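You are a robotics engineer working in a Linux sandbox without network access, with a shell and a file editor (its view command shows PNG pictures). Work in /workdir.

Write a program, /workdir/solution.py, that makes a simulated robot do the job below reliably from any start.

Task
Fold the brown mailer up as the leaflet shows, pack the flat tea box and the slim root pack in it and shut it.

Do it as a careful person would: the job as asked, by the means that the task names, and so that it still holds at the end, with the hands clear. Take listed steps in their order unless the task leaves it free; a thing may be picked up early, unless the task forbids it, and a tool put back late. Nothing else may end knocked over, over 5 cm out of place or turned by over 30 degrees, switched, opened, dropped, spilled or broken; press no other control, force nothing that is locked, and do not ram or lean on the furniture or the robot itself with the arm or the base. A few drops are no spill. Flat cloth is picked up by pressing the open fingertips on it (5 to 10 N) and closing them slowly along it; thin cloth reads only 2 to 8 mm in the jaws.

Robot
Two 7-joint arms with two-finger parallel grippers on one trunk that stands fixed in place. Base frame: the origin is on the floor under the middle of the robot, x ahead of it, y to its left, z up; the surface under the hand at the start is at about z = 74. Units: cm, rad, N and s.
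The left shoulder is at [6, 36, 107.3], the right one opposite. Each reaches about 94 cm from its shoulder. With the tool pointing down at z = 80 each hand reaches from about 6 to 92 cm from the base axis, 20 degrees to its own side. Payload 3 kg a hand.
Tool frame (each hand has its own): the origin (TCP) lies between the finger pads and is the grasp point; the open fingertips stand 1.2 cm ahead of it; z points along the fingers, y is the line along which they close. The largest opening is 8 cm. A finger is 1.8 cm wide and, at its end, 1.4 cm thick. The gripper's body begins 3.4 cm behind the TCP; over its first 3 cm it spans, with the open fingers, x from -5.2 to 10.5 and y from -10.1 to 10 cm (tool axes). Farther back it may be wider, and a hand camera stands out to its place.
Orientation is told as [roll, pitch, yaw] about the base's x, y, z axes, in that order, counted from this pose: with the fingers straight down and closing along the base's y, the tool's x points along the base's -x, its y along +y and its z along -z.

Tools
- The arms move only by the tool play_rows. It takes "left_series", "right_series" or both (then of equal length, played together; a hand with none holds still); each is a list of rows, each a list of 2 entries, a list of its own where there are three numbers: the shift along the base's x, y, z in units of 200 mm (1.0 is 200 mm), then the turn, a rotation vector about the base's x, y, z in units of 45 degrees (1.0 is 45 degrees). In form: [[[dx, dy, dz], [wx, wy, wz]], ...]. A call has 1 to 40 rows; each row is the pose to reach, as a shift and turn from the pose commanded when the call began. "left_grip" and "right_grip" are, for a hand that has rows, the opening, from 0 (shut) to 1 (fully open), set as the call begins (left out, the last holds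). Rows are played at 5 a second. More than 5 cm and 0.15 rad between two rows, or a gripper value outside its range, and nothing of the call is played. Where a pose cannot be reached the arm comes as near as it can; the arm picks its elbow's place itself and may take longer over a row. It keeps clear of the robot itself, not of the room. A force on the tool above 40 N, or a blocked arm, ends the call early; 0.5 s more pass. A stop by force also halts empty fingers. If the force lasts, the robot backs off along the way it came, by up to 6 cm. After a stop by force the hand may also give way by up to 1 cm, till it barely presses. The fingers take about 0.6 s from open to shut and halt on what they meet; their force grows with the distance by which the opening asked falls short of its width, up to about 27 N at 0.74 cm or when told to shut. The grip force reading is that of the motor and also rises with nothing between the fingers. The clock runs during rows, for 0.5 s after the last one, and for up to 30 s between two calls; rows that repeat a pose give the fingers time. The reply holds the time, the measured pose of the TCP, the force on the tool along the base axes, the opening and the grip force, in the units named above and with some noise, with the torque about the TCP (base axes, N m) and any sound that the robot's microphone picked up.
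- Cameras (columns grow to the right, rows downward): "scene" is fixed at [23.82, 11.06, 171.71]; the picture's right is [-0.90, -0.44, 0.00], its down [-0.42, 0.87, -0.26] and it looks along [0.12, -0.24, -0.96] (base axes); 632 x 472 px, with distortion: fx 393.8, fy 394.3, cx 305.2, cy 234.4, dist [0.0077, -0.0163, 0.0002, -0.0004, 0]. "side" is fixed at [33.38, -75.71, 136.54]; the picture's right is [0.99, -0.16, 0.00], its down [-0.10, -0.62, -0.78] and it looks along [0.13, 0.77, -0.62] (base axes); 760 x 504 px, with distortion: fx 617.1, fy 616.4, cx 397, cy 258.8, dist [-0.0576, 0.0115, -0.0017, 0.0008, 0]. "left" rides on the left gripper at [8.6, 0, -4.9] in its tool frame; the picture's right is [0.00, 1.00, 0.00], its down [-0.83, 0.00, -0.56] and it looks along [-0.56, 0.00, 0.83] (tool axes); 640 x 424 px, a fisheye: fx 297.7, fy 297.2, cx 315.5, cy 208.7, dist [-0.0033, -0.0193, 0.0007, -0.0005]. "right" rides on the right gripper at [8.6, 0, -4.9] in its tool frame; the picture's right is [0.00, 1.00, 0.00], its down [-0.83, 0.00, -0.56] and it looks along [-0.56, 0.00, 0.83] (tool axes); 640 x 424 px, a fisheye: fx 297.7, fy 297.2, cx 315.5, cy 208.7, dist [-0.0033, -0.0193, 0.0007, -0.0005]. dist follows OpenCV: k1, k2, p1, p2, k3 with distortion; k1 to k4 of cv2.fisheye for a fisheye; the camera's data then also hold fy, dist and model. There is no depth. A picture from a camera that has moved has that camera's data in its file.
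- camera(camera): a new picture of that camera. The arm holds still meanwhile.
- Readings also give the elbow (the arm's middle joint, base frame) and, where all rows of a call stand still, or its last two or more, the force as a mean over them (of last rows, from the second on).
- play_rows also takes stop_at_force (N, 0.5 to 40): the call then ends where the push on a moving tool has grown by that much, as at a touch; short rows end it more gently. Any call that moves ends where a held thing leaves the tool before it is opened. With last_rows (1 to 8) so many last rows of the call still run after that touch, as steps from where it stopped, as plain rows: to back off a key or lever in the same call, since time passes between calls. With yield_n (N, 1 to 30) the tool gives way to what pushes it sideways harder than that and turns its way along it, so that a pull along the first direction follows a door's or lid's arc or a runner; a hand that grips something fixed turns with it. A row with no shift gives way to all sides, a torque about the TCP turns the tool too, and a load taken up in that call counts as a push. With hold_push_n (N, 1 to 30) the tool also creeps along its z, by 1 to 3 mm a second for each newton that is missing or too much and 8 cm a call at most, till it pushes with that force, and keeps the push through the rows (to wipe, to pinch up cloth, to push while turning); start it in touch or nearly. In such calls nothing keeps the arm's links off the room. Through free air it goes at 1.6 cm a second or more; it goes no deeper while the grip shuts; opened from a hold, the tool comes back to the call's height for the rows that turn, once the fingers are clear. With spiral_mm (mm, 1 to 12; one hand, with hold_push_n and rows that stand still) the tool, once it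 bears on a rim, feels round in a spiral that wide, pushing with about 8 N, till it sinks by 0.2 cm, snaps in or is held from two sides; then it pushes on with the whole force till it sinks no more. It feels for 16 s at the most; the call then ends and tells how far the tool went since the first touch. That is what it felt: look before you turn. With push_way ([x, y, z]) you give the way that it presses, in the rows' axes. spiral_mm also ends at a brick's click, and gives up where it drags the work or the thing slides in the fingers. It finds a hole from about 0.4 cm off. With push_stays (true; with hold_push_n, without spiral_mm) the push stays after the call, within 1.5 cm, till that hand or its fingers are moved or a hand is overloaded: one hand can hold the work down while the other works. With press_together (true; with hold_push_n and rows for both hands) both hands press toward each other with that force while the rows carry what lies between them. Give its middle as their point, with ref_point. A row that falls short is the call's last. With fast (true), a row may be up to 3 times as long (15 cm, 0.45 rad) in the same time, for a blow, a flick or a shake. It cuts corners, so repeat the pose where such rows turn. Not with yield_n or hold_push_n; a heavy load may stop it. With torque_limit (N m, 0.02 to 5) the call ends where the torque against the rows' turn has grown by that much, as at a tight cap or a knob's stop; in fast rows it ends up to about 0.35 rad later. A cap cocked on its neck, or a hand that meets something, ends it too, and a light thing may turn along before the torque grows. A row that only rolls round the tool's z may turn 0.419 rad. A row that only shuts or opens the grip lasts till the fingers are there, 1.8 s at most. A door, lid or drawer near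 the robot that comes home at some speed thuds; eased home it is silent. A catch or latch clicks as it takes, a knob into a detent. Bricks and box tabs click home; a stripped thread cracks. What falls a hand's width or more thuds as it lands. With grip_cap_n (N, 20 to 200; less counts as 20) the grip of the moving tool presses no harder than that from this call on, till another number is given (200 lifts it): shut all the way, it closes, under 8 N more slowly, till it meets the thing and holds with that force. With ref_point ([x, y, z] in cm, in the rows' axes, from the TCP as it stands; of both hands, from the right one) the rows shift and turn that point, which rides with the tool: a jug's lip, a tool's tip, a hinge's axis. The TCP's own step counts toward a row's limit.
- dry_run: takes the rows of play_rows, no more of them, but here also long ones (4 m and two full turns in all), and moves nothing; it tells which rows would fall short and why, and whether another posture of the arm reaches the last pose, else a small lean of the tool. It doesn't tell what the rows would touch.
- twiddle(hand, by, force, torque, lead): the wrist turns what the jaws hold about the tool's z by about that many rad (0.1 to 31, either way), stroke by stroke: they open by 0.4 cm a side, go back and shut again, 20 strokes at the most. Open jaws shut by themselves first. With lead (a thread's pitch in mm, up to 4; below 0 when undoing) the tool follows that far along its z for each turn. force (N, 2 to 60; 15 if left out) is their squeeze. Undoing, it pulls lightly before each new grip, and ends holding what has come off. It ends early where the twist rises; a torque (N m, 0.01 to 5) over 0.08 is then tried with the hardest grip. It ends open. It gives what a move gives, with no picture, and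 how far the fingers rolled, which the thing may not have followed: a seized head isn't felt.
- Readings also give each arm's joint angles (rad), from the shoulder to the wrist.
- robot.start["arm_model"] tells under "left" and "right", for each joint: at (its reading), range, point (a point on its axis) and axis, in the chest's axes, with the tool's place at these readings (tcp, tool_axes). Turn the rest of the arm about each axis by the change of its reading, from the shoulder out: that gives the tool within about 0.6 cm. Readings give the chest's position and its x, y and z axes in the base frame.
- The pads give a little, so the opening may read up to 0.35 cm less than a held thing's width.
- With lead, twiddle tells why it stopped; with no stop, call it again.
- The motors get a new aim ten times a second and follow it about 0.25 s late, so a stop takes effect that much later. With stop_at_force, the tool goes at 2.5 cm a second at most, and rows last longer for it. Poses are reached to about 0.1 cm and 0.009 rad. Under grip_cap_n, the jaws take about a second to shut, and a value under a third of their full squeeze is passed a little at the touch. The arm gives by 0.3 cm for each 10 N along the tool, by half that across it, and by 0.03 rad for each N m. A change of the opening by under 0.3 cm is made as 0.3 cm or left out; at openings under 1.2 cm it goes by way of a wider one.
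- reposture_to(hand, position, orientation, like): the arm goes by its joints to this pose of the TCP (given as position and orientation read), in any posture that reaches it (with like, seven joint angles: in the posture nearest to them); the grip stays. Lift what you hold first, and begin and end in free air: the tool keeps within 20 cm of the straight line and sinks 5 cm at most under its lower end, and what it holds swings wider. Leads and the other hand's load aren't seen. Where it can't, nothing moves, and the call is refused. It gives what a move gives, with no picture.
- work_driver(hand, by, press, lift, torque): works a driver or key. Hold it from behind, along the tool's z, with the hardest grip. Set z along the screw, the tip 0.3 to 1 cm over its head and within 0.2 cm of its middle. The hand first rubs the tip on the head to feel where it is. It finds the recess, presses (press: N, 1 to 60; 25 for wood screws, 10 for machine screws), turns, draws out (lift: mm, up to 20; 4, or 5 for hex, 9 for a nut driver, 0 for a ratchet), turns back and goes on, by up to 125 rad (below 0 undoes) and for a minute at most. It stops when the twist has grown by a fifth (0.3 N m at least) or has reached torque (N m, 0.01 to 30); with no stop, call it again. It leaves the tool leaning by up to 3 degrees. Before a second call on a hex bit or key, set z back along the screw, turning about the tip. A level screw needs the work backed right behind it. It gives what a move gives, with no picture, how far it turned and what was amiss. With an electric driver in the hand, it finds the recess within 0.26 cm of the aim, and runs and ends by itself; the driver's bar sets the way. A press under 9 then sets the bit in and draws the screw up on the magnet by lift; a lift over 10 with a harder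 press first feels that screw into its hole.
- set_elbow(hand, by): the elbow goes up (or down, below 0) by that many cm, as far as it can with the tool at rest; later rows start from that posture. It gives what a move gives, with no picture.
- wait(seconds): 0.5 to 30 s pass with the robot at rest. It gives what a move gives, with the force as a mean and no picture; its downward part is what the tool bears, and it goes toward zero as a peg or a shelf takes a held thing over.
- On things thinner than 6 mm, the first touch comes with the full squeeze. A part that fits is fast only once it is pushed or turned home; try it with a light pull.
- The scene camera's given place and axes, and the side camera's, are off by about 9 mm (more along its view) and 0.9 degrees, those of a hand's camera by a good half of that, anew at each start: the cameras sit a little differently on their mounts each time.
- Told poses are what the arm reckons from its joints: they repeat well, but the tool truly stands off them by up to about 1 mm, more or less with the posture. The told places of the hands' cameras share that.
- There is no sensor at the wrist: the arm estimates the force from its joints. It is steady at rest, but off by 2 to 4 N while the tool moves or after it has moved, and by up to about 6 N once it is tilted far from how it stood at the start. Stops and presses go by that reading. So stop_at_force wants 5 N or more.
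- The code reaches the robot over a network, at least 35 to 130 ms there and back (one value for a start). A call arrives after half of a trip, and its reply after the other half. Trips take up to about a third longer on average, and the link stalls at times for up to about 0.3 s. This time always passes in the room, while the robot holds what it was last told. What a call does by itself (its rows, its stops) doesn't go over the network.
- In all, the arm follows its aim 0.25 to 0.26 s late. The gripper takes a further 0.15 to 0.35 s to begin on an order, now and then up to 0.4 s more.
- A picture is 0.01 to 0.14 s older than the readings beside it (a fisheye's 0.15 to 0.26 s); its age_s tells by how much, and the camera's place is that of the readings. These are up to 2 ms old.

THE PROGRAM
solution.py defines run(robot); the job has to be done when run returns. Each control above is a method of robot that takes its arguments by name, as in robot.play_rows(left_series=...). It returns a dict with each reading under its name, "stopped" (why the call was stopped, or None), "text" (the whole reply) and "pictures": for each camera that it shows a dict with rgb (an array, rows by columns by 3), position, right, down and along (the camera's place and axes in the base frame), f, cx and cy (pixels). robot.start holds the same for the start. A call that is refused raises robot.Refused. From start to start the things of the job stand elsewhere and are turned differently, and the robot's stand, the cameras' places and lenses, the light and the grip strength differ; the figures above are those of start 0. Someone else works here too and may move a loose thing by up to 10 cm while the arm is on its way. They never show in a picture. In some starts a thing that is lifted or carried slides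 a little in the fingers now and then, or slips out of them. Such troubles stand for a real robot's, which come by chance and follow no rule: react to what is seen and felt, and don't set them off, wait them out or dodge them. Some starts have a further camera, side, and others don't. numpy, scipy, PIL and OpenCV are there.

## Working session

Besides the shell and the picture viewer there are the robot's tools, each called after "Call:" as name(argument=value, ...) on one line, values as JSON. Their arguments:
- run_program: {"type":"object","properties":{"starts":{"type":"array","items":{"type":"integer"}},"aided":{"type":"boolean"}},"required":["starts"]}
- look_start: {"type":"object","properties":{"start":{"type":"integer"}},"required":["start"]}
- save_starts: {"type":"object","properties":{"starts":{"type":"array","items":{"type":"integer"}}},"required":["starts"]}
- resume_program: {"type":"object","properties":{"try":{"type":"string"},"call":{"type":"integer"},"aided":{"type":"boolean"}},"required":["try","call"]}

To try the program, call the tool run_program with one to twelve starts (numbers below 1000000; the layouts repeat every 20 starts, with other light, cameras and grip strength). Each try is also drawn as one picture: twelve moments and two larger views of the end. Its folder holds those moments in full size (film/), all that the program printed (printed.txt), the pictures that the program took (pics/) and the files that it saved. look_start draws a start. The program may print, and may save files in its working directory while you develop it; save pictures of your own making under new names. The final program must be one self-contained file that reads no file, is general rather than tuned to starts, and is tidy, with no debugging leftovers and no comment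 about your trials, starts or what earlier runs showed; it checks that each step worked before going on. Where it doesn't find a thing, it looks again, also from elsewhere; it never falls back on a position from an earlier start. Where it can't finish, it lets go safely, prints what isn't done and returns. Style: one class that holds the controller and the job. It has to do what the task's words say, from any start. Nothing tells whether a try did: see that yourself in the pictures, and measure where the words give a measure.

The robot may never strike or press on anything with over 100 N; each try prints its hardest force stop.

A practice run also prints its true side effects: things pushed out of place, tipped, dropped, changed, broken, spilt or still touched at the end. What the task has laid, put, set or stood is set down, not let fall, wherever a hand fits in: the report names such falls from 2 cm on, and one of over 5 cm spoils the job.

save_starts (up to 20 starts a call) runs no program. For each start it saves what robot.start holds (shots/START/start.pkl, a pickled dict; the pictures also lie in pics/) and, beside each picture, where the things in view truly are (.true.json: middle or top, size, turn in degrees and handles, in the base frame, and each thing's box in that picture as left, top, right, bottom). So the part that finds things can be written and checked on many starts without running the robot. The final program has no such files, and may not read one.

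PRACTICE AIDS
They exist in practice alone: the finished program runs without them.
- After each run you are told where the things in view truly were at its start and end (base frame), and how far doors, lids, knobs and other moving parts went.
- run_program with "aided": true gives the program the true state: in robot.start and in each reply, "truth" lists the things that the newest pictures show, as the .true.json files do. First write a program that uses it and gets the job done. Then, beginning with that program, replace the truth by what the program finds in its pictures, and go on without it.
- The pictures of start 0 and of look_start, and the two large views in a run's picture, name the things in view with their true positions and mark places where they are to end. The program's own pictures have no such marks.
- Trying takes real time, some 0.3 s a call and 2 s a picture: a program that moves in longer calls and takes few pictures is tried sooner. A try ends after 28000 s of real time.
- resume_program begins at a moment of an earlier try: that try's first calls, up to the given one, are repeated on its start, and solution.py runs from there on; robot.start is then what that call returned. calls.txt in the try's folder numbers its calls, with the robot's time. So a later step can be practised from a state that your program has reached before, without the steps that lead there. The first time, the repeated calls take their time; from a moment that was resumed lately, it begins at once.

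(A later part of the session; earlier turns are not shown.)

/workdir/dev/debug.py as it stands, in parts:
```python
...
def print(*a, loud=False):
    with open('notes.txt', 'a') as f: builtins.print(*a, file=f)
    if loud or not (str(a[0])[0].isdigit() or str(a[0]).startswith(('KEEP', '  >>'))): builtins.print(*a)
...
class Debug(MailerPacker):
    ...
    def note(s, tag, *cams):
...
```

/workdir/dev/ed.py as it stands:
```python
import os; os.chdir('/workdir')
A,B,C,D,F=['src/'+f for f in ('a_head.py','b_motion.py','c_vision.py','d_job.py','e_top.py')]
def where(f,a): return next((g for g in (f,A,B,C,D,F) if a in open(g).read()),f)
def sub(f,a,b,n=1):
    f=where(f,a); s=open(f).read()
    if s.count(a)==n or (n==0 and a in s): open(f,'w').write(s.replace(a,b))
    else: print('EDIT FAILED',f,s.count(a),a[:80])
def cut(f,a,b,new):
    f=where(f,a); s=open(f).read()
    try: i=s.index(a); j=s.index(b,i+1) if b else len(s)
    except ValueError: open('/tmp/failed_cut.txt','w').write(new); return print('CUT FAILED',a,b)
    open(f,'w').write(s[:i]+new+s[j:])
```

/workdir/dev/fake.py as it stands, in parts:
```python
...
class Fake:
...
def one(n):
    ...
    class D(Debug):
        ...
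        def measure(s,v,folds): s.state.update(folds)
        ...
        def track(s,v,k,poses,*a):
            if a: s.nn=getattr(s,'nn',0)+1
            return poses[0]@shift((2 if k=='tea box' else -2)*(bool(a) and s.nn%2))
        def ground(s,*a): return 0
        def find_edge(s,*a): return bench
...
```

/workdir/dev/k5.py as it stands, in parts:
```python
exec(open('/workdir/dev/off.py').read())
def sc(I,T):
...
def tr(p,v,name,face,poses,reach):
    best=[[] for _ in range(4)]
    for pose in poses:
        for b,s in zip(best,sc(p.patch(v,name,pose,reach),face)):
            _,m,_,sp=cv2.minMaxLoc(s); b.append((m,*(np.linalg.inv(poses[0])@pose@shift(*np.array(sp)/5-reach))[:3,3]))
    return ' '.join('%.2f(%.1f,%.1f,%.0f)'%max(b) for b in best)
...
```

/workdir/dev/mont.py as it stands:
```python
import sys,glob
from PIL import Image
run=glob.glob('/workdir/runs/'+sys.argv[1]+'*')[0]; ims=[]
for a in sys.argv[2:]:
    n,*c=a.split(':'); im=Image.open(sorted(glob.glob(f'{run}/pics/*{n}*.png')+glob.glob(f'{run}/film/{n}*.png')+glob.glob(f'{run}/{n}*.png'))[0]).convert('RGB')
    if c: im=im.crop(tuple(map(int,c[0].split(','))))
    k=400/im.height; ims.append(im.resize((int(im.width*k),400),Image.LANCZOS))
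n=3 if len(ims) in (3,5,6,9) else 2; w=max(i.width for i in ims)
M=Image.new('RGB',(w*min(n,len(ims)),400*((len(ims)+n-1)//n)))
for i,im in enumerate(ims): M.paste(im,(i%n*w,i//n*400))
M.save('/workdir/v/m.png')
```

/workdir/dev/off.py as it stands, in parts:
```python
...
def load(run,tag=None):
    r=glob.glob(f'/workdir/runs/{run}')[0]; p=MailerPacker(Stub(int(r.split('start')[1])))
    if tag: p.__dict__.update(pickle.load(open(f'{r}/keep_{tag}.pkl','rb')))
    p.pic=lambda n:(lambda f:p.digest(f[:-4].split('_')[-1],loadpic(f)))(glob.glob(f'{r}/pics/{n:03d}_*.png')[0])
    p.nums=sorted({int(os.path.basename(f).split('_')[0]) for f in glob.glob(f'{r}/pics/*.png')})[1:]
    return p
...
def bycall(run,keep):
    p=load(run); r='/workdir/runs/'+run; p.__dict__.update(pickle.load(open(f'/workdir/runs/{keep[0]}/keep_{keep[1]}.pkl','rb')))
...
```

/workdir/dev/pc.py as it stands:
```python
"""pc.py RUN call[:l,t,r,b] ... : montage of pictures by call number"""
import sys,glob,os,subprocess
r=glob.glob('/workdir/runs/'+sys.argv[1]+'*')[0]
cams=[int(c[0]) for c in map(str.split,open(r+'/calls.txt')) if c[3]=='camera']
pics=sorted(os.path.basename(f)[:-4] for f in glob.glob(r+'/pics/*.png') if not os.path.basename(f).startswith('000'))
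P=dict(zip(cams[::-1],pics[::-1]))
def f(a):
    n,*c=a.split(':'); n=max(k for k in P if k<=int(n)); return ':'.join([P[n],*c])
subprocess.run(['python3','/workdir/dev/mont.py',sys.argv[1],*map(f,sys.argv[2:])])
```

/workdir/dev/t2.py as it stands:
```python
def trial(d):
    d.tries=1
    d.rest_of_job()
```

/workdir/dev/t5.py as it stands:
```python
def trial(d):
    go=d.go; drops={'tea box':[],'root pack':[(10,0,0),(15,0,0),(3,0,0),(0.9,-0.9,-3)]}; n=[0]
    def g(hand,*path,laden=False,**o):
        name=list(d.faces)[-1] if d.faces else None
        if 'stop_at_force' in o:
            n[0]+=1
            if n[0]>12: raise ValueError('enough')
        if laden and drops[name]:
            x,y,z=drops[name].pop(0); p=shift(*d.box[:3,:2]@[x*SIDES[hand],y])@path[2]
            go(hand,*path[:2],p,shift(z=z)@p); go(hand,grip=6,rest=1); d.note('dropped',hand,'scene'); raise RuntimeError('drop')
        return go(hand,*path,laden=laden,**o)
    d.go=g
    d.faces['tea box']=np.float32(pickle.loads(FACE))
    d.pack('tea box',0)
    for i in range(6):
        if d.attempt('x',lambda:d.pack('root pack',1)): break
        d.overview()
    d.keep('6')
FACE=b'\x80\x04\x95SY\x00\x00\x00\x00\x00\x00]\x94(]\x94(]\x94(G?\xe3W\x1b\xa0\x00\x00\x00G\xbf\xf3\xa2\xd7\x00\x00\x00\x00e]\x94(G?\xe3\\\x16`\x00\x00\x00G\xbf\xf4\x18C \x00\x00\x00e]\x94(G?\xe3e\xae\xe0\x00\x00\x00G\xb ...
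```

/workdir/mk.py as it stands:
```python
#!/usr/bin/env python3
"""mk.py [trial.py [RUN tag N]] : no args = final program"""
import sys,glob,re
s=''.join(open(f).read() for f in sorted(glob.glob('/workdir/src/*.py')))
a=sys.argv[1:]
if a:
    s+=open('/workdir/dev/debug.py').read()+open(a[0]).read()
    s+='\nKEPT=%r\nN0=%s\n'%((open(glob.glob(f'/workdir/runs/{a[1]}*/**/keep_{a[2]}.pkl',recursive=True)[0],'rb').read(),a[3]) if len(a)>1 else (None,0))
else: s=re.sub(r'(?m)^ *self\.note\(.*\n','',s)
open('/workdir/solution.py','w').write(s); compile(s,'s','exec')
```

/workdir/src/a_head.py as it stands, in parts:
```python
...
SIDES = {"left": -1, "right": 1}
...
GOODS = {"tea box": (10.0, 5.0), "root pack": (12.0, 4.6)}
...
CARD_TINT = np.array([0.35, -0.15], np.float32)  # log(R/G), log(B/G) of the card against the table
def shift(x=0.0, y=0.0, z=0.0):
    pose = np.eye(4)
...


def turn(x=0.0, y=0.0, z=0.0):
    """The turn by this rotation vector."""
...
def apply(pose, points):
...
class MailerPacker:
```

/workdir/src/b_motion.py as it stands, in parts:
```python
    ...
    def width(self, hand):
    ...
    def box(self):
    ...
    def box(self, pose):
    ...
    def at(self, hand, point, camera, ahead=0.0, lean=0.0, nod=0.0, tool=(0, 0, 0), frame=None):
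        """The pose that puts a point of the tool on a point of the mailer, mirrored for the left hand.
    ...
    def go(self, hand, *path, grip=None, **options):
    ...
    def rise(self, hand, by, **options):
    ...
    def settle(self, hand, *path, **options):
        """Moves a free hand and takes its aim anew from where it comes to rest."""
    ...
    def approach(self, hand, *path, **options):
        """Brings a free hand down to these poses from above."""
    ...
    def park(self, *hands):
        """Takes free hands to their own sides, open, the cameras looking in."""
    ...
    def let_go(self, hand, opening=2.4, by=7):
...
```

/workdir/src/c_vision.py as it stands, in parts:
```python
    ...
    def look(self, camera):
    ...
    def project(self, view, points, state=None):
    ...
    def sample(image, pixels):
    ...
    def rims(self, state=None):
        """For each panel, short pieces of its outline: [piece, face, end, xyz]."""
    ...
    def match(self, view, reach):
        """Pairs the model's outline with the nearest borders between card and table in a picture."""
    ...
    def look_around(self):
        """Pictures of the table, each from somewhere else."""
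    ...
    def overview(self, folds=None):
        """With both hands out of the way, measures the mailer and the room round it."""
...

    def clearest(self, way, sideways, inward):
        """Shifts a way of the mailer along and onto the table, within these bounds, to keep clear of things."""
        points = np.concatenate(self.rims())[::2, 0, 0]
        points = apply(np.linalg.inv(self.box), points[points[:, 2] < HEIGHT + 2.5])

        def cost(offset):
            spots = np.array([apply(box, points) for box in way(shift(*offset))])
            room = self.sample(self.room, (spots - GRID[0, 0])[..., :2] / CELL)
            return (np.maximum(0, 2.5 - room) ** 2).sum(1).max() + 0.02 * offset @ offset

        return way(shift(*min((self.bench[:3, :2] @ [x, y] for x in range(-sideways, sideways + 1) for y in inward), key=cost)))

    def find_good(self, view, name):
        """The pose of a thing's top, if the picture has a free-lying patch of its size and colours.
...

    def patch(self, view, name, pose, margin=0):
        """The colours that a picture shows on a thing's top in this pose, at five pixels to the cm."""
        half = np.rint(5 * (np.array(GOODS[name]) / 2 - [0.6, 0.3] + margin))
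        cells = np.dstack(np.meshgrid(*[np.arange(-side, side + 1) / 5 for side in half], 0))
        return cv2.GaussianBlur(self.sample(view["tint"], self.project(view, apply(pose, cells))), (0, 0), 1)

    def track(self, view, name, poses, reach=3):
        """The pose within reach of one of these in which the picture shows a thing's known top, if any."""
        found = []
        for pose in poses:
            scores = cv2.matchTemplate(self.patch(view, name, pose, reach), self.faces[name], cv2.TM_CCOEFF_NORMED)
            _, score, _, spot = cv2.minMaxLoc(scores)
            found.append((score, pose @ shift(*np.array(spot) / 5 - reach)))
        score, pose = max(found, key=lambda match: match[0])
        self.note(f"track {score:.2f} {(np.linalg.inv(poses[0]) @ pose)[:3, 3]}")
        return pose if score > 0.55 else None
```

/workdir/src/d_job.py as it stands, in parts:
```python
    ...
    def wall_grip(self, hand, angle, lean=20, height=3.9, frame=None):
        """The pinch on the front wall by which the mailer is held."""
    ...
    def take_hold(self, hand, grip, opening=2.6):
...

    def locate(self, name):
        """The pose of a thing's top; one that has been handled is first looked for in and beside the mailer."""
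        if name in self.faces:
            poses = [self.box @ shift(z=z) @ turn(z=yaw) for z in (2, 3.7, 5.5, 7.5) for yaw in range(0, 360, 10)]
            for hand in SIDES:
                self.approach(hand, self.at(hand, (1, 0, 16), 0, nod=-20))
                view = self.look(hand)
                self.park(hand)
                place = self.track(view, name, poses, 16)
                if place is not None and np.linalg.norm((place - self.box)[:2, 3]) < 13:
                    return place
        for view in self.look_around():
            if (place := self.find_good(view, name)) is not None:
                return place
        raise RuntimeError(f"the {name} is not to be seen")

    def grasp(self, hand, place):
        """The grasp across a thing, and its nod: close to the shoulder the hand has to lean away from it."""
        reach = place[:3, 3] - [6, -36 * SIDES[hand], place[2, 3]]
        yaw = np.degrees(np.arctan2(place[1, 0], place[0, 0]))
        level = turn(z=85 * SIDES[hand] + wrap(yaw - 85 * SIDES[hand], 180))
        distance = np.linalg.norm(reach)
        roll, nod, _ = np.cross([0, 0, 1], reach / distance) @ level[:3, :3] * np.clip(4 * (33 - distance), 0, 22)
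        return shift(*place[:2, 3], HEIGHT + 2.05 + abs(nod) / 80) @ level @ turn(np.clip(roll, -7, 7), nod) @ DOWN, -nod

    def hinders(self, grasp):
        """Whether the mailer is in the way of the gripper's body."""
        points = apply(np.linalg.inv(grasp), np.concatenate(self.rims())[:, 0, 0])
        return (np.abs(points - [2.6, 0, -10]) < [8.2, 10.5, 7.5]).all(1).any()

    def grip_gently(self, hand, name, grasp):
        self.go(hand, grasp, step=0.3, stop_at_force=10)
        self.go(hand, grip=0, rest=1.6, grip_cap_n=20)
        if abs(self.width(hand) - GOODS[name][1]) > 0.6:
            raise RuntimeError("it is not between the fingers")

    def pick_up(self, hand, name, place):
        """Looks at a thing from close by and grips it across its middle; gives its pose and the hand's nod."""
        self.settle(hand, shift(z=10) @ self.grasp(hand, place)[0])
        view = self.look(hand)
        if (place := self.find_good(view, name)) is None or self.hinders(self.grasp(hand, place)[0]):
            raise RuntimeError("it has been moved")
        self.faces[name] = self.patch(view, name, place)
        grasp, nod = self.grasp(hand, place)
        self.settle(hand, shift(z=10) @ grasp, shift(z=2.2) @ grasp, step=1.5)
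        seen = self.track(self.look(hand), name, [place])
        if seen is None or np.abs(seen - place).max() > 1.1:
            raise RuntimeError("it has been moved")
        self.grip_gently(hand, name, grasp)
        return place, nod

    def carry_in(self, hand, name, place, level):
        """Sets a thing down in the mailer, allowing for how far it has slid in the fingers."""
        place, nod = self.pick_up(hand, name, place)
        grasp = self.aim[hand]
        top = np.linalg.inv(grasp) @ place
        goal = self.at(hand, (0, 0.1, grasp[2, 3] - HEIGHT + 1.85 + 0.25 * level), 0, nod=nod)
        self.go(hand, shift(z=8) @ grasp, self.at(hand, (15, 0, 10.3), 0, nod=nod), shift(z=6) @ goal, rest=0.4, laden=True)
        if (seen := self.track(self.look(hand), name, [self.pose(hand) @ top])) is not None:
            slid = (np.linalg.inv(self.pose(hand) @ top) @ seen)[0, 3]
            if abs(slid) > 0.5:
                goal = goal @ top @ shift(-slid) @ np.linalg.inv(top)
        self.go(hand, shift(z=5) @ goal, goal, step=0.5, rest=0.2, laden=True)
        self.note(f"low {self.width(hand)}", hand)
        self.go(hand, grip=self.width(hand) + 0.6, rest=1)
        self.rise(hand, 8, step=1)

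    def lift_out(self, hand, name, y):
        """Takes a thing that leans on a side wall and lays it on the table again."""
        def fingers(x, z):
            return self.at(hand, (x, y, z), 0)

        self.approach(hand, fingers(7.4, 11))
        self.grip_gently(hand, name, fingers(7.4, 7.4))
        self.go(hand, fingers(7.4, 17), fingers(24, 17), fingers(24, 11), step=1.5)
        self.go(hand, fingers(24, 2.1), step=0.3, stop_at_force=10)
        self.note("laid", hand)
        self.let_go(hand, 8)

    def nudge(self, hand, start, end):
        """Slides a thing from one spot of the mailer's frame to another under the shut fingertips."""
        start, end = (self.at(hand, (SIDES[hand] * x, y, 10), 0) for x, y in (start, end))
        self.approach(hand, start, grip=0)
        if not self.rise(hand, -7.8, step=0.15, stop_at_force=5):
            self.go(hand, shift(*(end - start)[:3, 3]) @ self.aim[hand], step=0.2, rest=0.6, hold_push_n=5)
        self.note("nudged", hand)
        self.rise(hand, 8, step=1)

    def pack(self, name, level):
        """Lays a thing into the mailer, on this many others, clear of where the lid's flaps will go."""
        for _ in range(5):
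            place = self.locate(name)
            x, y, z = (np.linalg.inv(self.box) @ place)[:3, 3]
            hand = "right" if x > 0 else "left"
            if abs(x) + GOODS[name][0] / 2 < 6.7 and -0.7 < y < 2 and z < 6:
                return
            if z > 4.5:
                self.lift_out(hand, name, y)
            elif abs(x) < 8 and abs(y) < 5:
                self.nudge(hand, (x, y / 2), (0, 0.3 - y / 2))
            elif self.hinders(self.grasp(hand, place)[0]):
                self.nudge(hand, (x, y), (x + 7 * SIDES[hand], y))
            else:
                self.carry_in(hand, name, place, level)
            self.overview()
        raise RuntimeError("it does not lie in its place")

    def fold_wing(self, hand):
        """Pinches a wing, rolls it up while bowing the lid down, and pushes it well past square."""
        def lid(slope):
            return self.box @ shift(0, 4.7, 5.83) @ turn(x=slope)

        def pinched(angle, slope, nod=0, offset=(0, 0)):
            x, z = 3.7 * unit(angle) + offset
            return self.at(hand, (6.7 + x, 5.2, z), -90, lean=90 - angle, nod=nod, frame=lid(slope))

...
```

```bash
cd /workdir && python3 - <<'E'
exec(open('/workdir/dev/ed.py').read())
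cut(C,'    def patch(',None,'''    def patch(self, view, name, pose, margin=0):
        """How the colours on a thing's top in this pose differ from the card's, at five pixels to the cm."""
        half = np.rint(5 * (np.array(GOODS[name]) / 2 - [0.6, 0.3] + margin))
        cells = np.dstack(np.meshgrid(*[np.arange(-side, side + 1) / 5 for side in half], 0))
        return cv2.GaussianBlur(self.sample(view["tint"], self.project(view, apply(pose, cells))), (0, 0), 1) - CARD_TINT

    def track(self, views, name, poses, reach=3):
        """The pose within reach of one of these in which the pictures show a thing's known top, if any."""
        found = []
        for pose in poses:
            errors = [cv2.matchTemplate(self.patch(view, name, pose, reach), self.faces[name], cv2.TM_SQDIFF_NORMED)
                      for view in views]
            error, _, spot, _ = cv2.minMaxLoc(np.mean(errors, 0))
            found.append((error, pose @ shift(*np.array(spot) / 5 - reach)))
        error, pose = min(found, key=lambda match: match[0])
        self.note(f"track {error:.2f} {(np.linalg.inv(poses[0] if len(poses) < 2 else self.box) @ pose)[:3, 3]}")
        return pose if error < 0.95 else None
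''')
cut(D,'    def locate(','    def grasp(','''    def locate(self, name):
        """The pose of a thing's top, on the table or else in the mailer."""
        for view in self.look_around():
            if (place := self.find_good(view, name)) is not None:
                return place
        return self.look_inside(name)

    def look_inside(self, name):
        views = []
        for hand in SIDES:
            self.approach(hand, self.at(hand, (-1, 0, 16), 0, nod=-20))
            views.append(self.look(hand))
            self.park(hand)
        poses = [self.box @ shift(z=z) @ turn(z=end + yaw)
                 for z in (2, 3.7, 5.5, 7.5) for end in (0, 180) for yaw in range(-30, 31, 10)]
        if name not in self.faces or (place := self.track(views, name, poses, (12, 3))) is None:
            raise RuntimeError("it is not to be seen")
        return place

''')
cut(D,'    def grip_gently(','    def carry_in(','''    def grip_gently(self, hand, name, grasp):
        self.go(hand, grasp, step=0.3, stop_at_force=10)
        self.go(hand, grip=0, rest=1.6, grip_cap_n=20)
        return abs(self.width(hand) - GOODS[name][1]) < 0.6

    def pick_up(self, hand, name, place):
        """Looks at a thing from close by and grips it across its middle; gives its pose and the hand's nod."""
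        self.settle(hand, shift(z=10) @ self.grasp(hand, place)[0])
        view = self.look(hand)
        if (place := self.find_good(view, name)) is None or self.hinders(self.grasp(hand, place)[0]):
            raise RuntimeError("it has been moved")
        face = self.faces[name] = self.patch(view, name, place)
        grasp, nod = self.grasp(hand, place)
        self.settle(hand, shift(z=10) @ grasp, shift(z=2.2) @ grasp, step=1.5)
        view = self.look(hand)
        if (seen := self.track([view], name, [place])) is None or np.abs(seen - place).max() > 1.5:
            raise RuntimeError("it has been moved")
        closer = self.patch(view, name, place)
        self.faces[name] = np.where(closer[..., 1:] < face[..., 1:] - 0.3, closer, face)  # glare is bluer than print
        if not self.grip_gently(hand, name, grasp):
            raise RuntimeError("it is not between the fingers")
        return place, nod

''')
sub(D,'self.track(self.look(hand), name, [self.pose','self.track([self.look(hand)], name, [self.pose')
sub(D,'''and lays it on the table again."""''','''and lays it on the table again; False if none leans there."""''')
sub(D,'''        self.grip_gently(hand, name, fingers(7.4, 7.4))
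''','''        if not self.grip_gently(hand, name, fingers(7.4, 7.4)):
            return False
''')
sub(D,'''        self.let_go(hand, 8)

''','''        self.let_go(hand, 8)
        return True

''')
cut(D,'''        for _ in range(5):
            place = self.locate''','        raise RuntimeError("it does not lie','''        place = self.locate(name)
        for _ in range(6):
            x, y = (np.linalg.inv(self.box) @ place)[:2, 3]
            if abs(x) + GOODS[name][0] / 2 < 6.7 and -0.7 < y < 2.3:
                return
            hand, inside = "right" if x > 0 else "left", abs(x) < 8 and abs(y) < 5
            if not inside and not self.hinders(self.grasp(hand, place)[0]):
                self.carry_in(hand, name, place, level)
                inside = True
            elif self.lift_out(hand, name, np.clip(y, -2, 2)):
                inside = False
            elif inside:
                self.nudge(hand, (x, y / 2), (0, 0.3 - y / 2))
            else:
                self.nudge(hand, (x, y), (x + 7 * SIDES[hand], y))
            self.overview()
            place = self.look_inside(name) if inside else self.locate(name)
''')
sub('dev/t5.py',"np.float32(pickle.loads(FACE))","np.float32(pickle.loads(FACE))-CARD_TINT")
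sub('dev/t5.py',"n[0]>12","n[0]>24")
sub('dev/t5.py',"    d.go=g\n","    d.go=g; d.overview()\n")
E
./mk.py dev/t5.py 063_start0 4 256; dev/nt 068 | sed -n 3p
```

```text
256 measured 2 0.003 90 89 -75 72 tea(19.8,0.0,0.8,0,t0)
```

Call:
resume_program(try="068_start0", call=256, aided=true)

```text
start 0: the program ran to its end; ended at 683 s after 104 calls; force stops 0; side effects: none; picture: runs/069_start0/film.png
truly, at the start (base frame, cm): brown mailer middle [38.0, -7.6, 74.1], turned -110.0 degrees; flat tea box middle [43.3, -32.7, 74.8], turned -162.0 degrees; brown mailer inside top [38.4, -7.7, 74.3], turned -110.0 degrees; slim root pack middle [40.9, 21.9, 74.8], turned -169.0 degrees; brown mailer right lid wing middle [49.0, -20.9, 74.1], turned to 0.0 degrees (shut 90.0, open 0.0); muslin middle [47.8, -47.4, 75.8], its own corners [[56.9, -49.3, 74.5], [53.3, -42.4, 74.1], [40.3, -40.4, 74.1], [44.0, -56.9, 74.1]], 23% lying open; brown mailer right back ear middle [41.7, -19.0, 74.1], turned to 0.0 degrees (shut 90.0, open 0.0); brown mailer right inner wall middle [32.2, -23.6, 74.1], turned to -0.0 degrees (shut 90.0, open 0.0); brown mailer right wall top middle [33.3, -20.7, 74.1], turned to -0.0 degrees (shut 90.0, open 0.0); brown mailer right outer wall middle [34.4, -17.7, 74.1], turned to -0.0 degrees (shut 90.0, open 0.0); brown mailer left inner wall middle [43.8, 8.4, 74.1], turned to -0.0 degrees (shut 90.0, open 0.0); brown mailer left wall top middle [42.7, 5.5, 74.1], turned to -0.0 degrees (shut 90.0, open 0.0); brown mailer lid middle [52.0, -12.6, 74.1], turned to -0.0 degrees (shut 90.0, open 0.0); brown mailer left back ear middle [48.1, -1.2, 74.1], turned to 0.0 degrees (shut 90.0, open 0.0); brown mailer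 back wall middle [45.1, -10.2, 74.1], turned to -0.0 degrees (shut 90.0, open 0.0); brown mailer left outer wall middle [41.6, 2.5, 74.1], turned to -0.0 degrees (shut 90.0, open 0.0)
truly, at the end (base frame, cm): brown mailer middle [44.9, 0.3, 78.0], turned -62.0 degrees; flat tea box middle [46.5, 1.3, 76.8], turned -62.0 degrees; brown mailer inside top [45.2, 0.4, 77.7], turned -62.0 degrees; slim root pack middle [40.6, 13.6, 74.8], turned -95.0 degrees; muslin middle [47.8, -47.4, 75.8], its own corners [[56.9, -49.3, 74.5], [53.3, -42.4, 74.1], [40.3, -40.4, 74.1], [44.0, -56.9, 74.1]], 23% lying open; folded yellow t-shirt middle [49.2, 52.3, 76.9], turned -93.0 degrees; folded yellow t-shirt middle [51.0, 52.7, 74.9], turned -95.0 degrees; brown mailer left wall top middle [45.5, 9.2, 81.1], turned to 90.6 degrees (shut 90.0, open 0.0); brown mailer left lid wing middle [50.9, 13.4, 75.6], turned to -1.4 degrees (shut 90.0, open 0.0); brown mailer left front ear middle [42.0, 7.3, 81.7], turned to 89.4 degrees (shut 90.0, open 0.0); brown mailer left outer wall middle [43.3, 8.3, 79.5], turned to 89.5 degrees (shut 90.0, open 0.0); steel platter middle [50.3, -68.6, 75.2], turned -94.0 degrees; brown mailer left inner wall middle [43.6, 7.7, 79.6], turned to 88.7 degrees (shut 90.0, open 0.0); basket middle [32.9, -67.4, 76.5], turned -94.0 degrees; brown mailer right outer wall middle [50.7, -5.5, 79.5], turned to 89.5 degrees (shut 90.0, open 0.0); brown mailer right inner wall middle [50.4, -4.8, 79.6], turned to 89.2 degrees (shut 90.0, open 0.0)
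truly, parts that move: brown mailer right lid wing turns from 90 (shut) to 0 (open) degrees: 0 at the start, -0.1 to 0 on the way, -0.1 at the end; brown mailer right back ear turns from 90 (shut) to 0 (open) degrees: 0 at the start, 0 to 89.4 on the way, 89.4 at the end; brown mailer right inner wall turns from 90 (shut) to 0 (open) degrees: -0 at the start, -0 to 89.2 on the way, 89.2 at the end; brown mailer right wall top turns from 90 (shut) to 0 (open) degrees: -0 at the start, -0 to 90.1 on the way, 90.1 at the end; brown mailer right outer wall turns from 90 (shut) to 0 (open) degrees: -0 at the start, -0 to 89.5 on the way, 89.5 at the end; brown mailer left inner wall turns from 90 (shut) to 0 (open) degrees: -0 at the start, -0 to 88.7 on the way, 88.7 at the end; brown mailer left wall top turns from 90 (shut) to 0 (open) degrees: -0 at the start, -0 to 90.6 on the way, 90.6 at the end; brown mailer lid turns from 90 (shut) to 0 (open) degrees: -0 at the start, -102.2 to -0 on the way, -52.6 at the end
x: drop
x: the mailer is not to be seen
EXC ['overview:434', 'measure:417'] RuntimeError: the mailer is not to be seen
```

```bash
cd /workdir && dev/nt 069 | grep -v -E 'measured|trouble|x: drop|pack 0\.[0-5]'
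```

```text
263 tea box 0.83 40.25 -20.75 87 tea(19.8,0.0,0.8,0,t0) roo(-23.4,-10.5,0.8,-72,t0)
265 tea box 0.96 40.25 -20.75 87 Li89
267 track 0.08 [0. 0. 0.]
271 track 0.35 [ 0. -0.2 0. ] tea(-0.1,-0.0,8.7,0,t0)
273 low 4.85 tilt1 tea(-0.1,0.1,2.9,0,t0)
288 track 0.66 [-0.2 0.2 2. ]
290 root pack 0.86 32.0 23.0 15
292 root pack 0.84 31.75 23.0 12
294 track 0.28 [0.4 0. 0. ]
300 dropped roo(-12.8,-1.5,3.7,-3,t34)
308 root pack 0.70 41.0 11.5 90
318 root pack 0.63 40.25 11.75 78 f90
342 track 0.84 [-7.51 7.8 7.5 ]
349 nudged e(-1.78,4.15,32.2) tilt70 l-31 Lw-6 tea(-2.8,5.4,2.9,32,t70) roo(-14.3,-1.4,0.8,-1,t0)
x: the mailer is not to be seen
EXC ['overview:434', 'measure:417'] RuntimeError: the mailer is not to be seen
```

```bash
cd /workdir && python3 dev/pc.py 069 284 288 338 342
```

```text
(no output)
```

View /workdir/v/m.png

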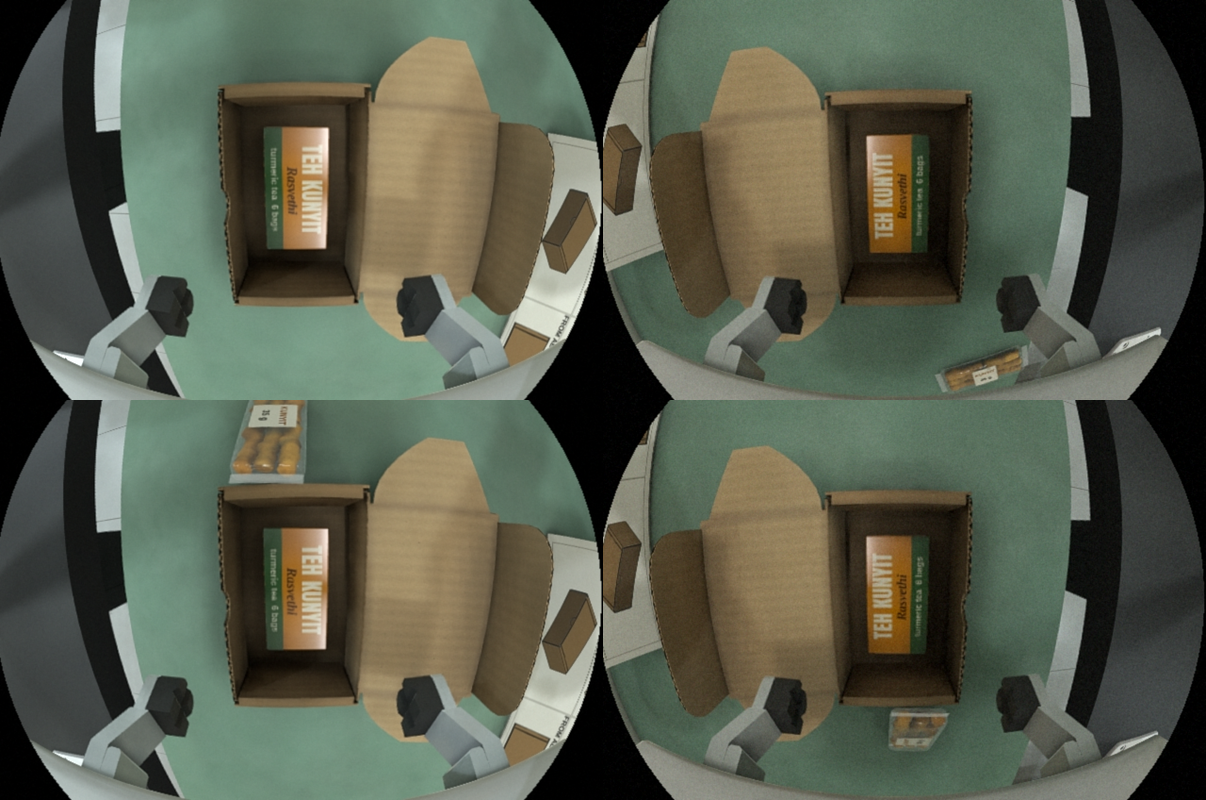

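```bash
cd /workdir && python3 - <<'E'
exec(open('/workdir/dev/ed.py').read())
cut(C,'    def patch(',None,'''    def patch(self, view, name, pose, margin=0.0):
        """The colours that a picture shows on a thing's top in this pose, at five pixels to the cm."""
        half = np.rint(5 * (np.array(GOODS[name]) / 2 - [0.6, 0.3] + margin))
        cells = np.dstack(np.meshgrid(*[np.arange(-side, side + 1) / 5 for side in half], 0))
        return cv2.GaussianBlur(self.sample(view["tint"], self.project(view, apply(pose, cells))), (0, 0), 1)

    def track(self, views, name, poses, reach=2.6):
        """The pose within reach of one of these in which the pictures show a thing's known top, if any."""
        found = []
        for pose in poses:
            scores = [cv2.matchTemplate(self.patch(view, name, pose, reach), self.faces[name], cv2.TM_CCOEFF_NORMED)
                      for view in views]
            _, score, _, spot = cv2.minMaxLoc(np.mean(scores, 0))
            found.append((score, pose @ shift(*np.array(spot) / 5 - reach)))
        score, pose = max(found, key=lambda match: match[0])
        self.note(f"track {score:.2f} {(np.linalg.inv(poses[0] if len(poses) < 2 else self.box) @ pose)[:3, 3]}")
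        return pose if score > 0.45 else None
''')
cut(D,'    def locate(','    def grasp(','''    def locate(self, name):
        """The pose of a thing's top, if it lies free on the table."""
        for view in self.look_around():
            if (place := self.find_good(view, name)) is not None:
                return place
        return None

    def look_inside(self, name):
        """The pose of a thing's top, if it is in the mailer."""
        views = []
        for hand in SIDES:
            self.approach(hand, self.at(hand, (-1, 0, 16), 0, nod=-20))
            views.append(self.look(hand))
            self.park(hand)
        self.measure([*views, self.look("scene")], {})
        return self.track(views, name, [self.box @ shift(x, 0, z) @ turn(z=end + yaw) for x in (-5, 0, 5)
                                        for z in (2, 3.7, 5.5, 7.5) for end in (0, 180) for yaw in range(-20, 21, 10)])

    def make_room(self):
        """Slides the mailer off from whatever lies close beside it."""
        goal = self.clearest(lambda offset: [offset @ self.box], 8, [0], margin=12)[0]
        hand = "left" if goal[1, 3] > self.state["y"] else "right"
        self.take_hold(hand, self.wall_grip(hand, 89, 35, 4.7), 2.2)
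        self.go(hand, self.wall_grip(hand, 89, 35, 4.7, goal), step=0.5, rest=0.4)
        self.let_go(hand, 2.2)
        self.box = goal
        self.overview()

''')
sub(C,'def clearest(self, way, sideways, inward):','def clearest(self, way, sideways, inward, margin=2.5):')
sub(C,'np.maximum(0, 2.5 - room)','np.maximum(0, margin - room)')
sub(D,'''    def carry_in(self, hand, name, place, level):
        """Sets a thing down in the mailer, allowing for how far it has slid in the fingers."""
''','''    def carry_in(self, name, place, level):
        """Sets a thing down in the mailer, allowing for how far it has slid in the fingers."""
        hand = "left" if place[1, 3] > self.state["y"] else "right"
        if self.hinders(self.grasp(hand, place)[0]):
            self.make_room()
''')
sub(D,' or self.hinders(self.grasp(hand, place)[0]):',' or np.abs(seen - place)[:3, 3].max() > 3:')
sub(D,'if (place := self.find_good(view, name)) is None or','if (seen := self.find_good(view, name)) is None or')
sub(D,'''        face = self.faces[name] = self.patch(view, name, place)
''','''        place = seen
        face = self.faces[name] = self.patch(view, name, place)
''')
cut(D,'    def nudge(','    def fold_wing(','''    def nudge(self, hand, x, y):
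        """Slides a thing from this spot in the mailer to the middle, under the shut fingertips."""
        start, end = self.at(hand, (abs(x), y / 2, 7), 0), self.at(hand, (0, 0.3 - y / 2, 7), 0)
        self.settle(hand, start, grip=0)
        if not self.rise(hand, -4.2, step=0.15, stop_at_force=5):
            self.go(hand, shift(*(end - start)[:3, 3]) @ self.aim[hand], step=0.2, rest=0.6, hold_push_n=5)
        self.note("nudged", hand)
        self.rise(hand, 8, step=1)

    def pack(self, name, level):
        """Lays a thing into the mailer, on this many others, clear of where the lid's flaps will go."""
        if (place := self.locate(name)) is not None:
            self.carry_in(name, place, level)
        if name not in self.faces or (place := self.look_inside(name)) is None:
            self.make_room()
            raise RuntimeError("it is not to be seen")
        x, y = (np.linalg.inv(self.box) @ place)[:2, 3]
        if abs(x) + GOODS[name][0] / 2 > 6.7 or y < -0.7 - 0.6 * (level == 0):
            hand = "right" if x > 0 else "left"
            if not self.lift_out(hand, name, y):
                self.nudge(hand, x, y)
            raise RuntimeError("it did not lie in its place")

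''')
sub(F,'range(4)','range(5)')
sub('dev/fake.py','''            if a: s.nn=getattr(s,'nn',0)+1
            return poses[0]@shift((2 if k=='tea box' else -2)*(bool(a) and s.nn%2))
''','''            return poses[0] if len(poses)<2 else s.box
''')
E
python3 - <<'E'
exec(open('/workdir/dev/off.py').read())
p=bycall('069_start0',('063_start0',4))
for n,k in ((265,'tea box'),(292,'root pack')):
    v=p.at_call(n); p.faces[k]=p.patch(v,k,p.find_good(v,k))
p.measure([p.at_call(n) for n in (304,305,306)],{})
MailerPacker.note=lambda s,*a:print(*a)
P=[p.box @ shift(x, 0, z) @ turn(z=end + yaw) for x in (-5, 0, 5) for z in (2, 3.7, 5.5, 7.5) for end in (0, 180) for yaw in range(-20, 21, 10)]
for k in GOODS: p.track([p.at_call(284),p.at_call(288)],k,P)
q=bycall('068_start0',('063_start0',4)); q.faces=p.faces
for k in GOODS: q.track([q.at_call(260),q.at_call(264)],k,[q.box@np.linalg.inv(p.box)@x for x in P])
K=pickle.load(open('/workdir/runs/063_start0/keep_4.pkl','rb')); K.update(faces=p.faces,state=p.state); pickle.dump(K,open('/workdir/runs/069_start0/keep_x.pkl','wb'))
E
sed -i '/^FACE=/d; /FACE/d; /d.pack(.tea box/d; s/(10,0,0),(15,0,0),//' dev/t5.py; ./mk.py dev/t5.py 069 x 306
```

```text
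track 0.73 [0.  0.2 2. ]
track 0.51 [3.88 2.84 5.5 ]
track 0.55 [-1.  -2.6  7.5]
track 0.49 [4.04 2.61 5.5 ]
```

Call:
resume_program(try="069_start0", call=306, aided=true)

```text
start 0: the program ran to its end; ended at 791 s after 123 calls; force stops 0; side effects: none; picture: runs/070_start0/film.png
truly, at the start (base frame, cm): brown mailer middle [38.0, -7.6, 74.1], turned -110.0 degrees; flat tea box middle [43.3, -32.7, 74.8], turned -162.0 degrees; brown mailer inside top [38.4, -7.7, 74.3], turned -110.0 degrees; slim root pack middle [40.9, 21.9, 74.8], turned -169.0 degrees; brown mailer right lid wing middle [49.0, -20.9, 74.1], turned to 0.0 degrees (shut 90.0, open 0.0); muslin middle [47.8, -47.4, 75.8], its own corners [[56.9, -49.3, 74.5], [53.3, -42.4, 74.1], [40.3, -40.4, 74.1], [44.0, -56.9, 74.1]], 23% lying open; brown mailer right back ear middle [41.7, -19.0, 74.1], turned to 0.0 degrees (shut 90.0, open 0.0); brown mailer right inner wall middle [32.2, -23.6, 74.1], turned to -0.0 degrees (shut 90.0, open 0.0); brown mailer right wall top middle [33.3, -20.7, 74.1], turned to -0.0 degrees (shut 90.0, open 0.0); brown mailer right outer wall middle [34.4, -17.7, 74.1], turned to -0.0 degrees (shut 90.0, open 0.0); brown mailer left inner wall middle [43.8, 8.4, 74.1], turned to -0.0 degrees (shut 90.0, open 0.0); brown mailer left wall top middle [42.7, 5.5, 74.1], turned to -0.0 degrees (shut 90.0, open 0.0); brown mailer lid middle [52.0, -12.6, 74.1], turned to -0.0 degrees (shut 90.0, open 0.0); brown mailer left back ear middle [48.1, -1.2, 74.1], turned to 0.0 degrees (shut 90.0, open 0.0); brown mailer back wall middle [45.1, -10.2, 74.1], turned to -0.0 degrees (shut 90.0, open 0.0); brown mailer left outer wall middle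 [41.6, 2.5, 74.1], turned to -0.0 degrees (shut 90.0, open 0.0)
truly, at the end (base frame, cm): brown mailer middle [38.8, 3.3, 74.1], turned -95.0 degrees; flat tea box middle [38.9, 3.4, 75.1], turned -95.0 degrees; brown mailer inside top [39.2, 3.3, 74.3], turned -95.0 degrees; slim root pack middle [39.5, 3.2, 76.8], turned -98.0 degrees; muslin middle [47.8, -47.4, 75.8], its own corners [[56.9, -49.3, 74.5], [53.3, -42.4, 74.1], [40.3, -40.4, 74.1], [44.0, -56.9, 74.1]], 23% lying open; folded yellow t-shirt middle [49.2, 52.3, 76.9], turned -93.0 degrees; folded yellow t-shirt middle [51.0, 52.7, 74.9], turned -95.0 degrees; brown mailer left lid wing middle [48.5, 11.3, 80.9], turned to -1.5 degrees (shut 90.0, open 0.0); brown mailer left wall top middle [39.4, 10.8, 79.8], turned to 90.6 degrees (shut 90.0, open 0.0); brown mailer left outer wall middle [39.4, 11.1, 77.0], turned to 89.5 degrees (shut 90.0, open 0.0); brown mailer left inner wall middle [39.3, 10.4, 77.1], turned to 88.7 degrees (shut 90.0, open 0.0); steel platter middle [50.3, -68.6, 75.2], turned -94.0 degrees; brown mailer left front ear middle [36.7, 11.0, 76.9], turned to 89.4 degrees (shut 90.0, open 0.0); brown mailer right lid wing middle [47.1, -6.2, 81.0], turned to -0.5 degrees (shut 90.0, open 0.0); basket middle [32.9, -67.4, 76.5], turned -94.0 degrees; brown mailer tuck flap middle [52.3, 2.2, 84.6], turned to 70.6 degrees (shut 90.0, open 0.0)
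truly, parts that move: brown mailer right lid wing turns from 90 (shut) to 0 (open) degrees: 0 at the start, -0.5 to 0 on the way, -0.5 at the end; brown mailer right back ear turns from 90 (shut) to 0 (open) degrees: 0 at the start, 0 to 89.4 on the way, 89.4 at the end; brown mailer right inner wall turns from 90 (shut) to 0 (open) degrees: -0 at the start, -0 to 89.2 on the way, 89.2 at the end; brown mailer right wall top turns from 90 (shut) to 0 (open) degrees: -0 at the start, -0 to 90.1 on the way, 90.1 at the end; brown mailer right outer wall turns from 90 (shut) to 0 (open) degrees: -0 at the start, -0 to 89.5 on the way, 89.5 at the end; brown mailer left inner wall turns from 90 (shut) to 0 (open) degrees: -0 at the start, -0 to 88.7 on the way, 88.7 at the end; brown mailer left wall top turns from 90 (shut) to 0 (open) degrees: -0 at the start, -0 to 90.6 on the way, 90.6 at the end; brown mailer lid turns from 90 (shut) to 0 (open) degrees: -0 at the start, -85.4 to -0 on the way, -74.7 at the end
x: it did not lie in its place
x: drop
EXC ['keep:1121'] AttributeError: Can't get local object 'trial.<locals>.g'
```

```bash
cd /workdir && dev/nt 070 | grep -v -E 'measured|trouble|x: drop|pack 0\.[0-5]'
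```

```text
313 root pack 0.70 41.0 11.5 90
323 root pack 0.63 40.25 11.75 78 f90 Li89
348 track 0.50 [4.07 2.8 5.5 ]
355 nudged e(-3.94,-2.68,-1.8) l-83 tea(-4.2,-2.5,1.1,-2,t0) roo(-17.9,-1.8,0.8,-2,t0)
x: it did not lie in its place
364 root pack 0.84 40.5 17.5 84
377 root pack 0.77 40.75 18.0 84
379 track 0.89 [0.2 0. 0. ]
385 dropped roo(0.1,0.7,2.8,-4,t0)
429 track 0.70 [-0.6 1. 2. ]
KEEP 6 429 791.2
EXC ['keep:1121'] AttributeError: Can't get local object 'trial.<locals>.g'
```

```bash
cd /workdir
python3 - <<'E'
exec(open('/workdir/dev/ed.py').read())
sub(C,'reach=2.6','reach=2')
sub(D,'for x in (-5, 0, 5)','for x in (-4, 0, 4)')
sub(D,'''        hand = "left" if place[1, 3] > self.state["y"] else "right"
        if self.hinders(self.grasp(hand, place)[0]):
            self.make_room()
''','''        hand = self.hand_for(place)
''')
sub(D,'''        hand = "left" if goal[1, 3] > self.state["y"] else "right"
''','''        hand = self.hand_for(goal)
''')
sub(D,'''    def make_room(self''','''    def hand_for(self, place):
        return "right" if (np.linalg.inv(self.box) @ place)[0, 3] > 0 else "left"

    def make_room(self''')
cut(D,'    def hinders(','        return (np.abs(points','''    def hinders(self, place):
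        """Whether the mailer is in the way of a gripper that takes a thing from here."""
        grasp, _ = self.grasp(self.hand_for(place), place)
        points = apply(np.linalg.inv(grasp), np.concatenate(self.rims())[:, 0, 0])
''')
cut(D,'    def nudge(','    def fold_wing(','''    def pack(self, name, level):
        """Lays a thing into the mailer, on this many others, and sees that it lies there."""
        place = self.locate(name)
        if place is None or self.hinders(place):
            self.make_room()
            place = self.locate(name)
        if place is not None:
            self.carry_in(name, place, level)
        if name not in self.faces or (place := self.look_inside(name)) is None:
            raise RuntimeError("it is not to be seen")
        x, y = (np.linalg.inv(self.box) @ place)[:2, 3]
        if abs(x) > 1.2 and self.lift_out(self.hand_for(place), name, y):
            raise RuntimeError("it was caught on a wall")

''')
E
python3 - <<'E'
exec(open('/workdir/dev/off.py').read())
p=bycall('070_start0',('069_start0','x'))
MailerPacker.note=lambda s,*a:print(*a)
for a,b,c in ((343,347,348),(424,428,429)):
    V=[p.at_call(n) for n in (a,b,c)]; print([v['camera'] for v in V]); p.measure(V,{})
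    P=[p.box @ shift(x, 0, z) @ turn(z=end + yaw) for x in (-4, 0, 4) for z in (2, 3.7, 5.5, 7.5) for end in (0, 180) for yaw in range(-20, 21, 10)]
    for k in GOODS: p.track(V[:2],k,P)
E
./mk.py dev/t2.py && timeout 550 python3 dev/post.py 1 2 | head -1
```

```text
['left', 'right', 'scene']
measured 2 0.007 91 89 -73 70
track 0.74 [-0.   0.2  2. ]
track 0.48 [-5.14  2.12  3.7 ]
['left', 'right', 'scene']
measured 4 0.013 90 89 -75 71
track 0.38 [0.4 1.  2. ]
track 0.70 [-0.45  0.89  2.  ]
multiprocessing.pool.RemoteTraceback: 
"""
Traceback (most recent call last):
  File "/workdir/dev/post.py", line 86, in rec
    out=sys.stdout; sys.stdout=open(os.devnull,'w'); r=fake.one(n); sys.stdout=out; return r
                                                       ~~~~~~~~^^^
  File "/workdir/dev/fake.py", line 100, in one
    d=D(F); trial(d); return F.bad,d.robot.log,d.marks,F.leaf
            ~~~~~^^^
  File "solution.py", line 1124, in trial
  File "solution.py", line 1109, in rest_of_job
  File "solution.py", line 1104, in see_through
  File "solution.py", line 1027, in see_through
  File "solution.py", line 1010, in attempt
  File "solution.py", line 1103, in act
  File "solution.py", line 897, in pack
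  File "solution.py", line 862, in carry_in
  File "solution.py", line 854, in pick_up
TypeError: 'int' object is not subscriptable
"""

The above exception was the direct cause of the following exception:

Traceback (most recent call last):
  File "/workdir/dev/post.py", line 107, in <module>
    pool=Pool(2); res=pool.map(rec,N); E=[r[0] for r in res]; print('time',res[0][1][-1]['t'],'calls',res[0][1][-1]['n'])
                      ~~~~~~~~^^^^^^^
TypeError: 'int' object is not subscriptable
```

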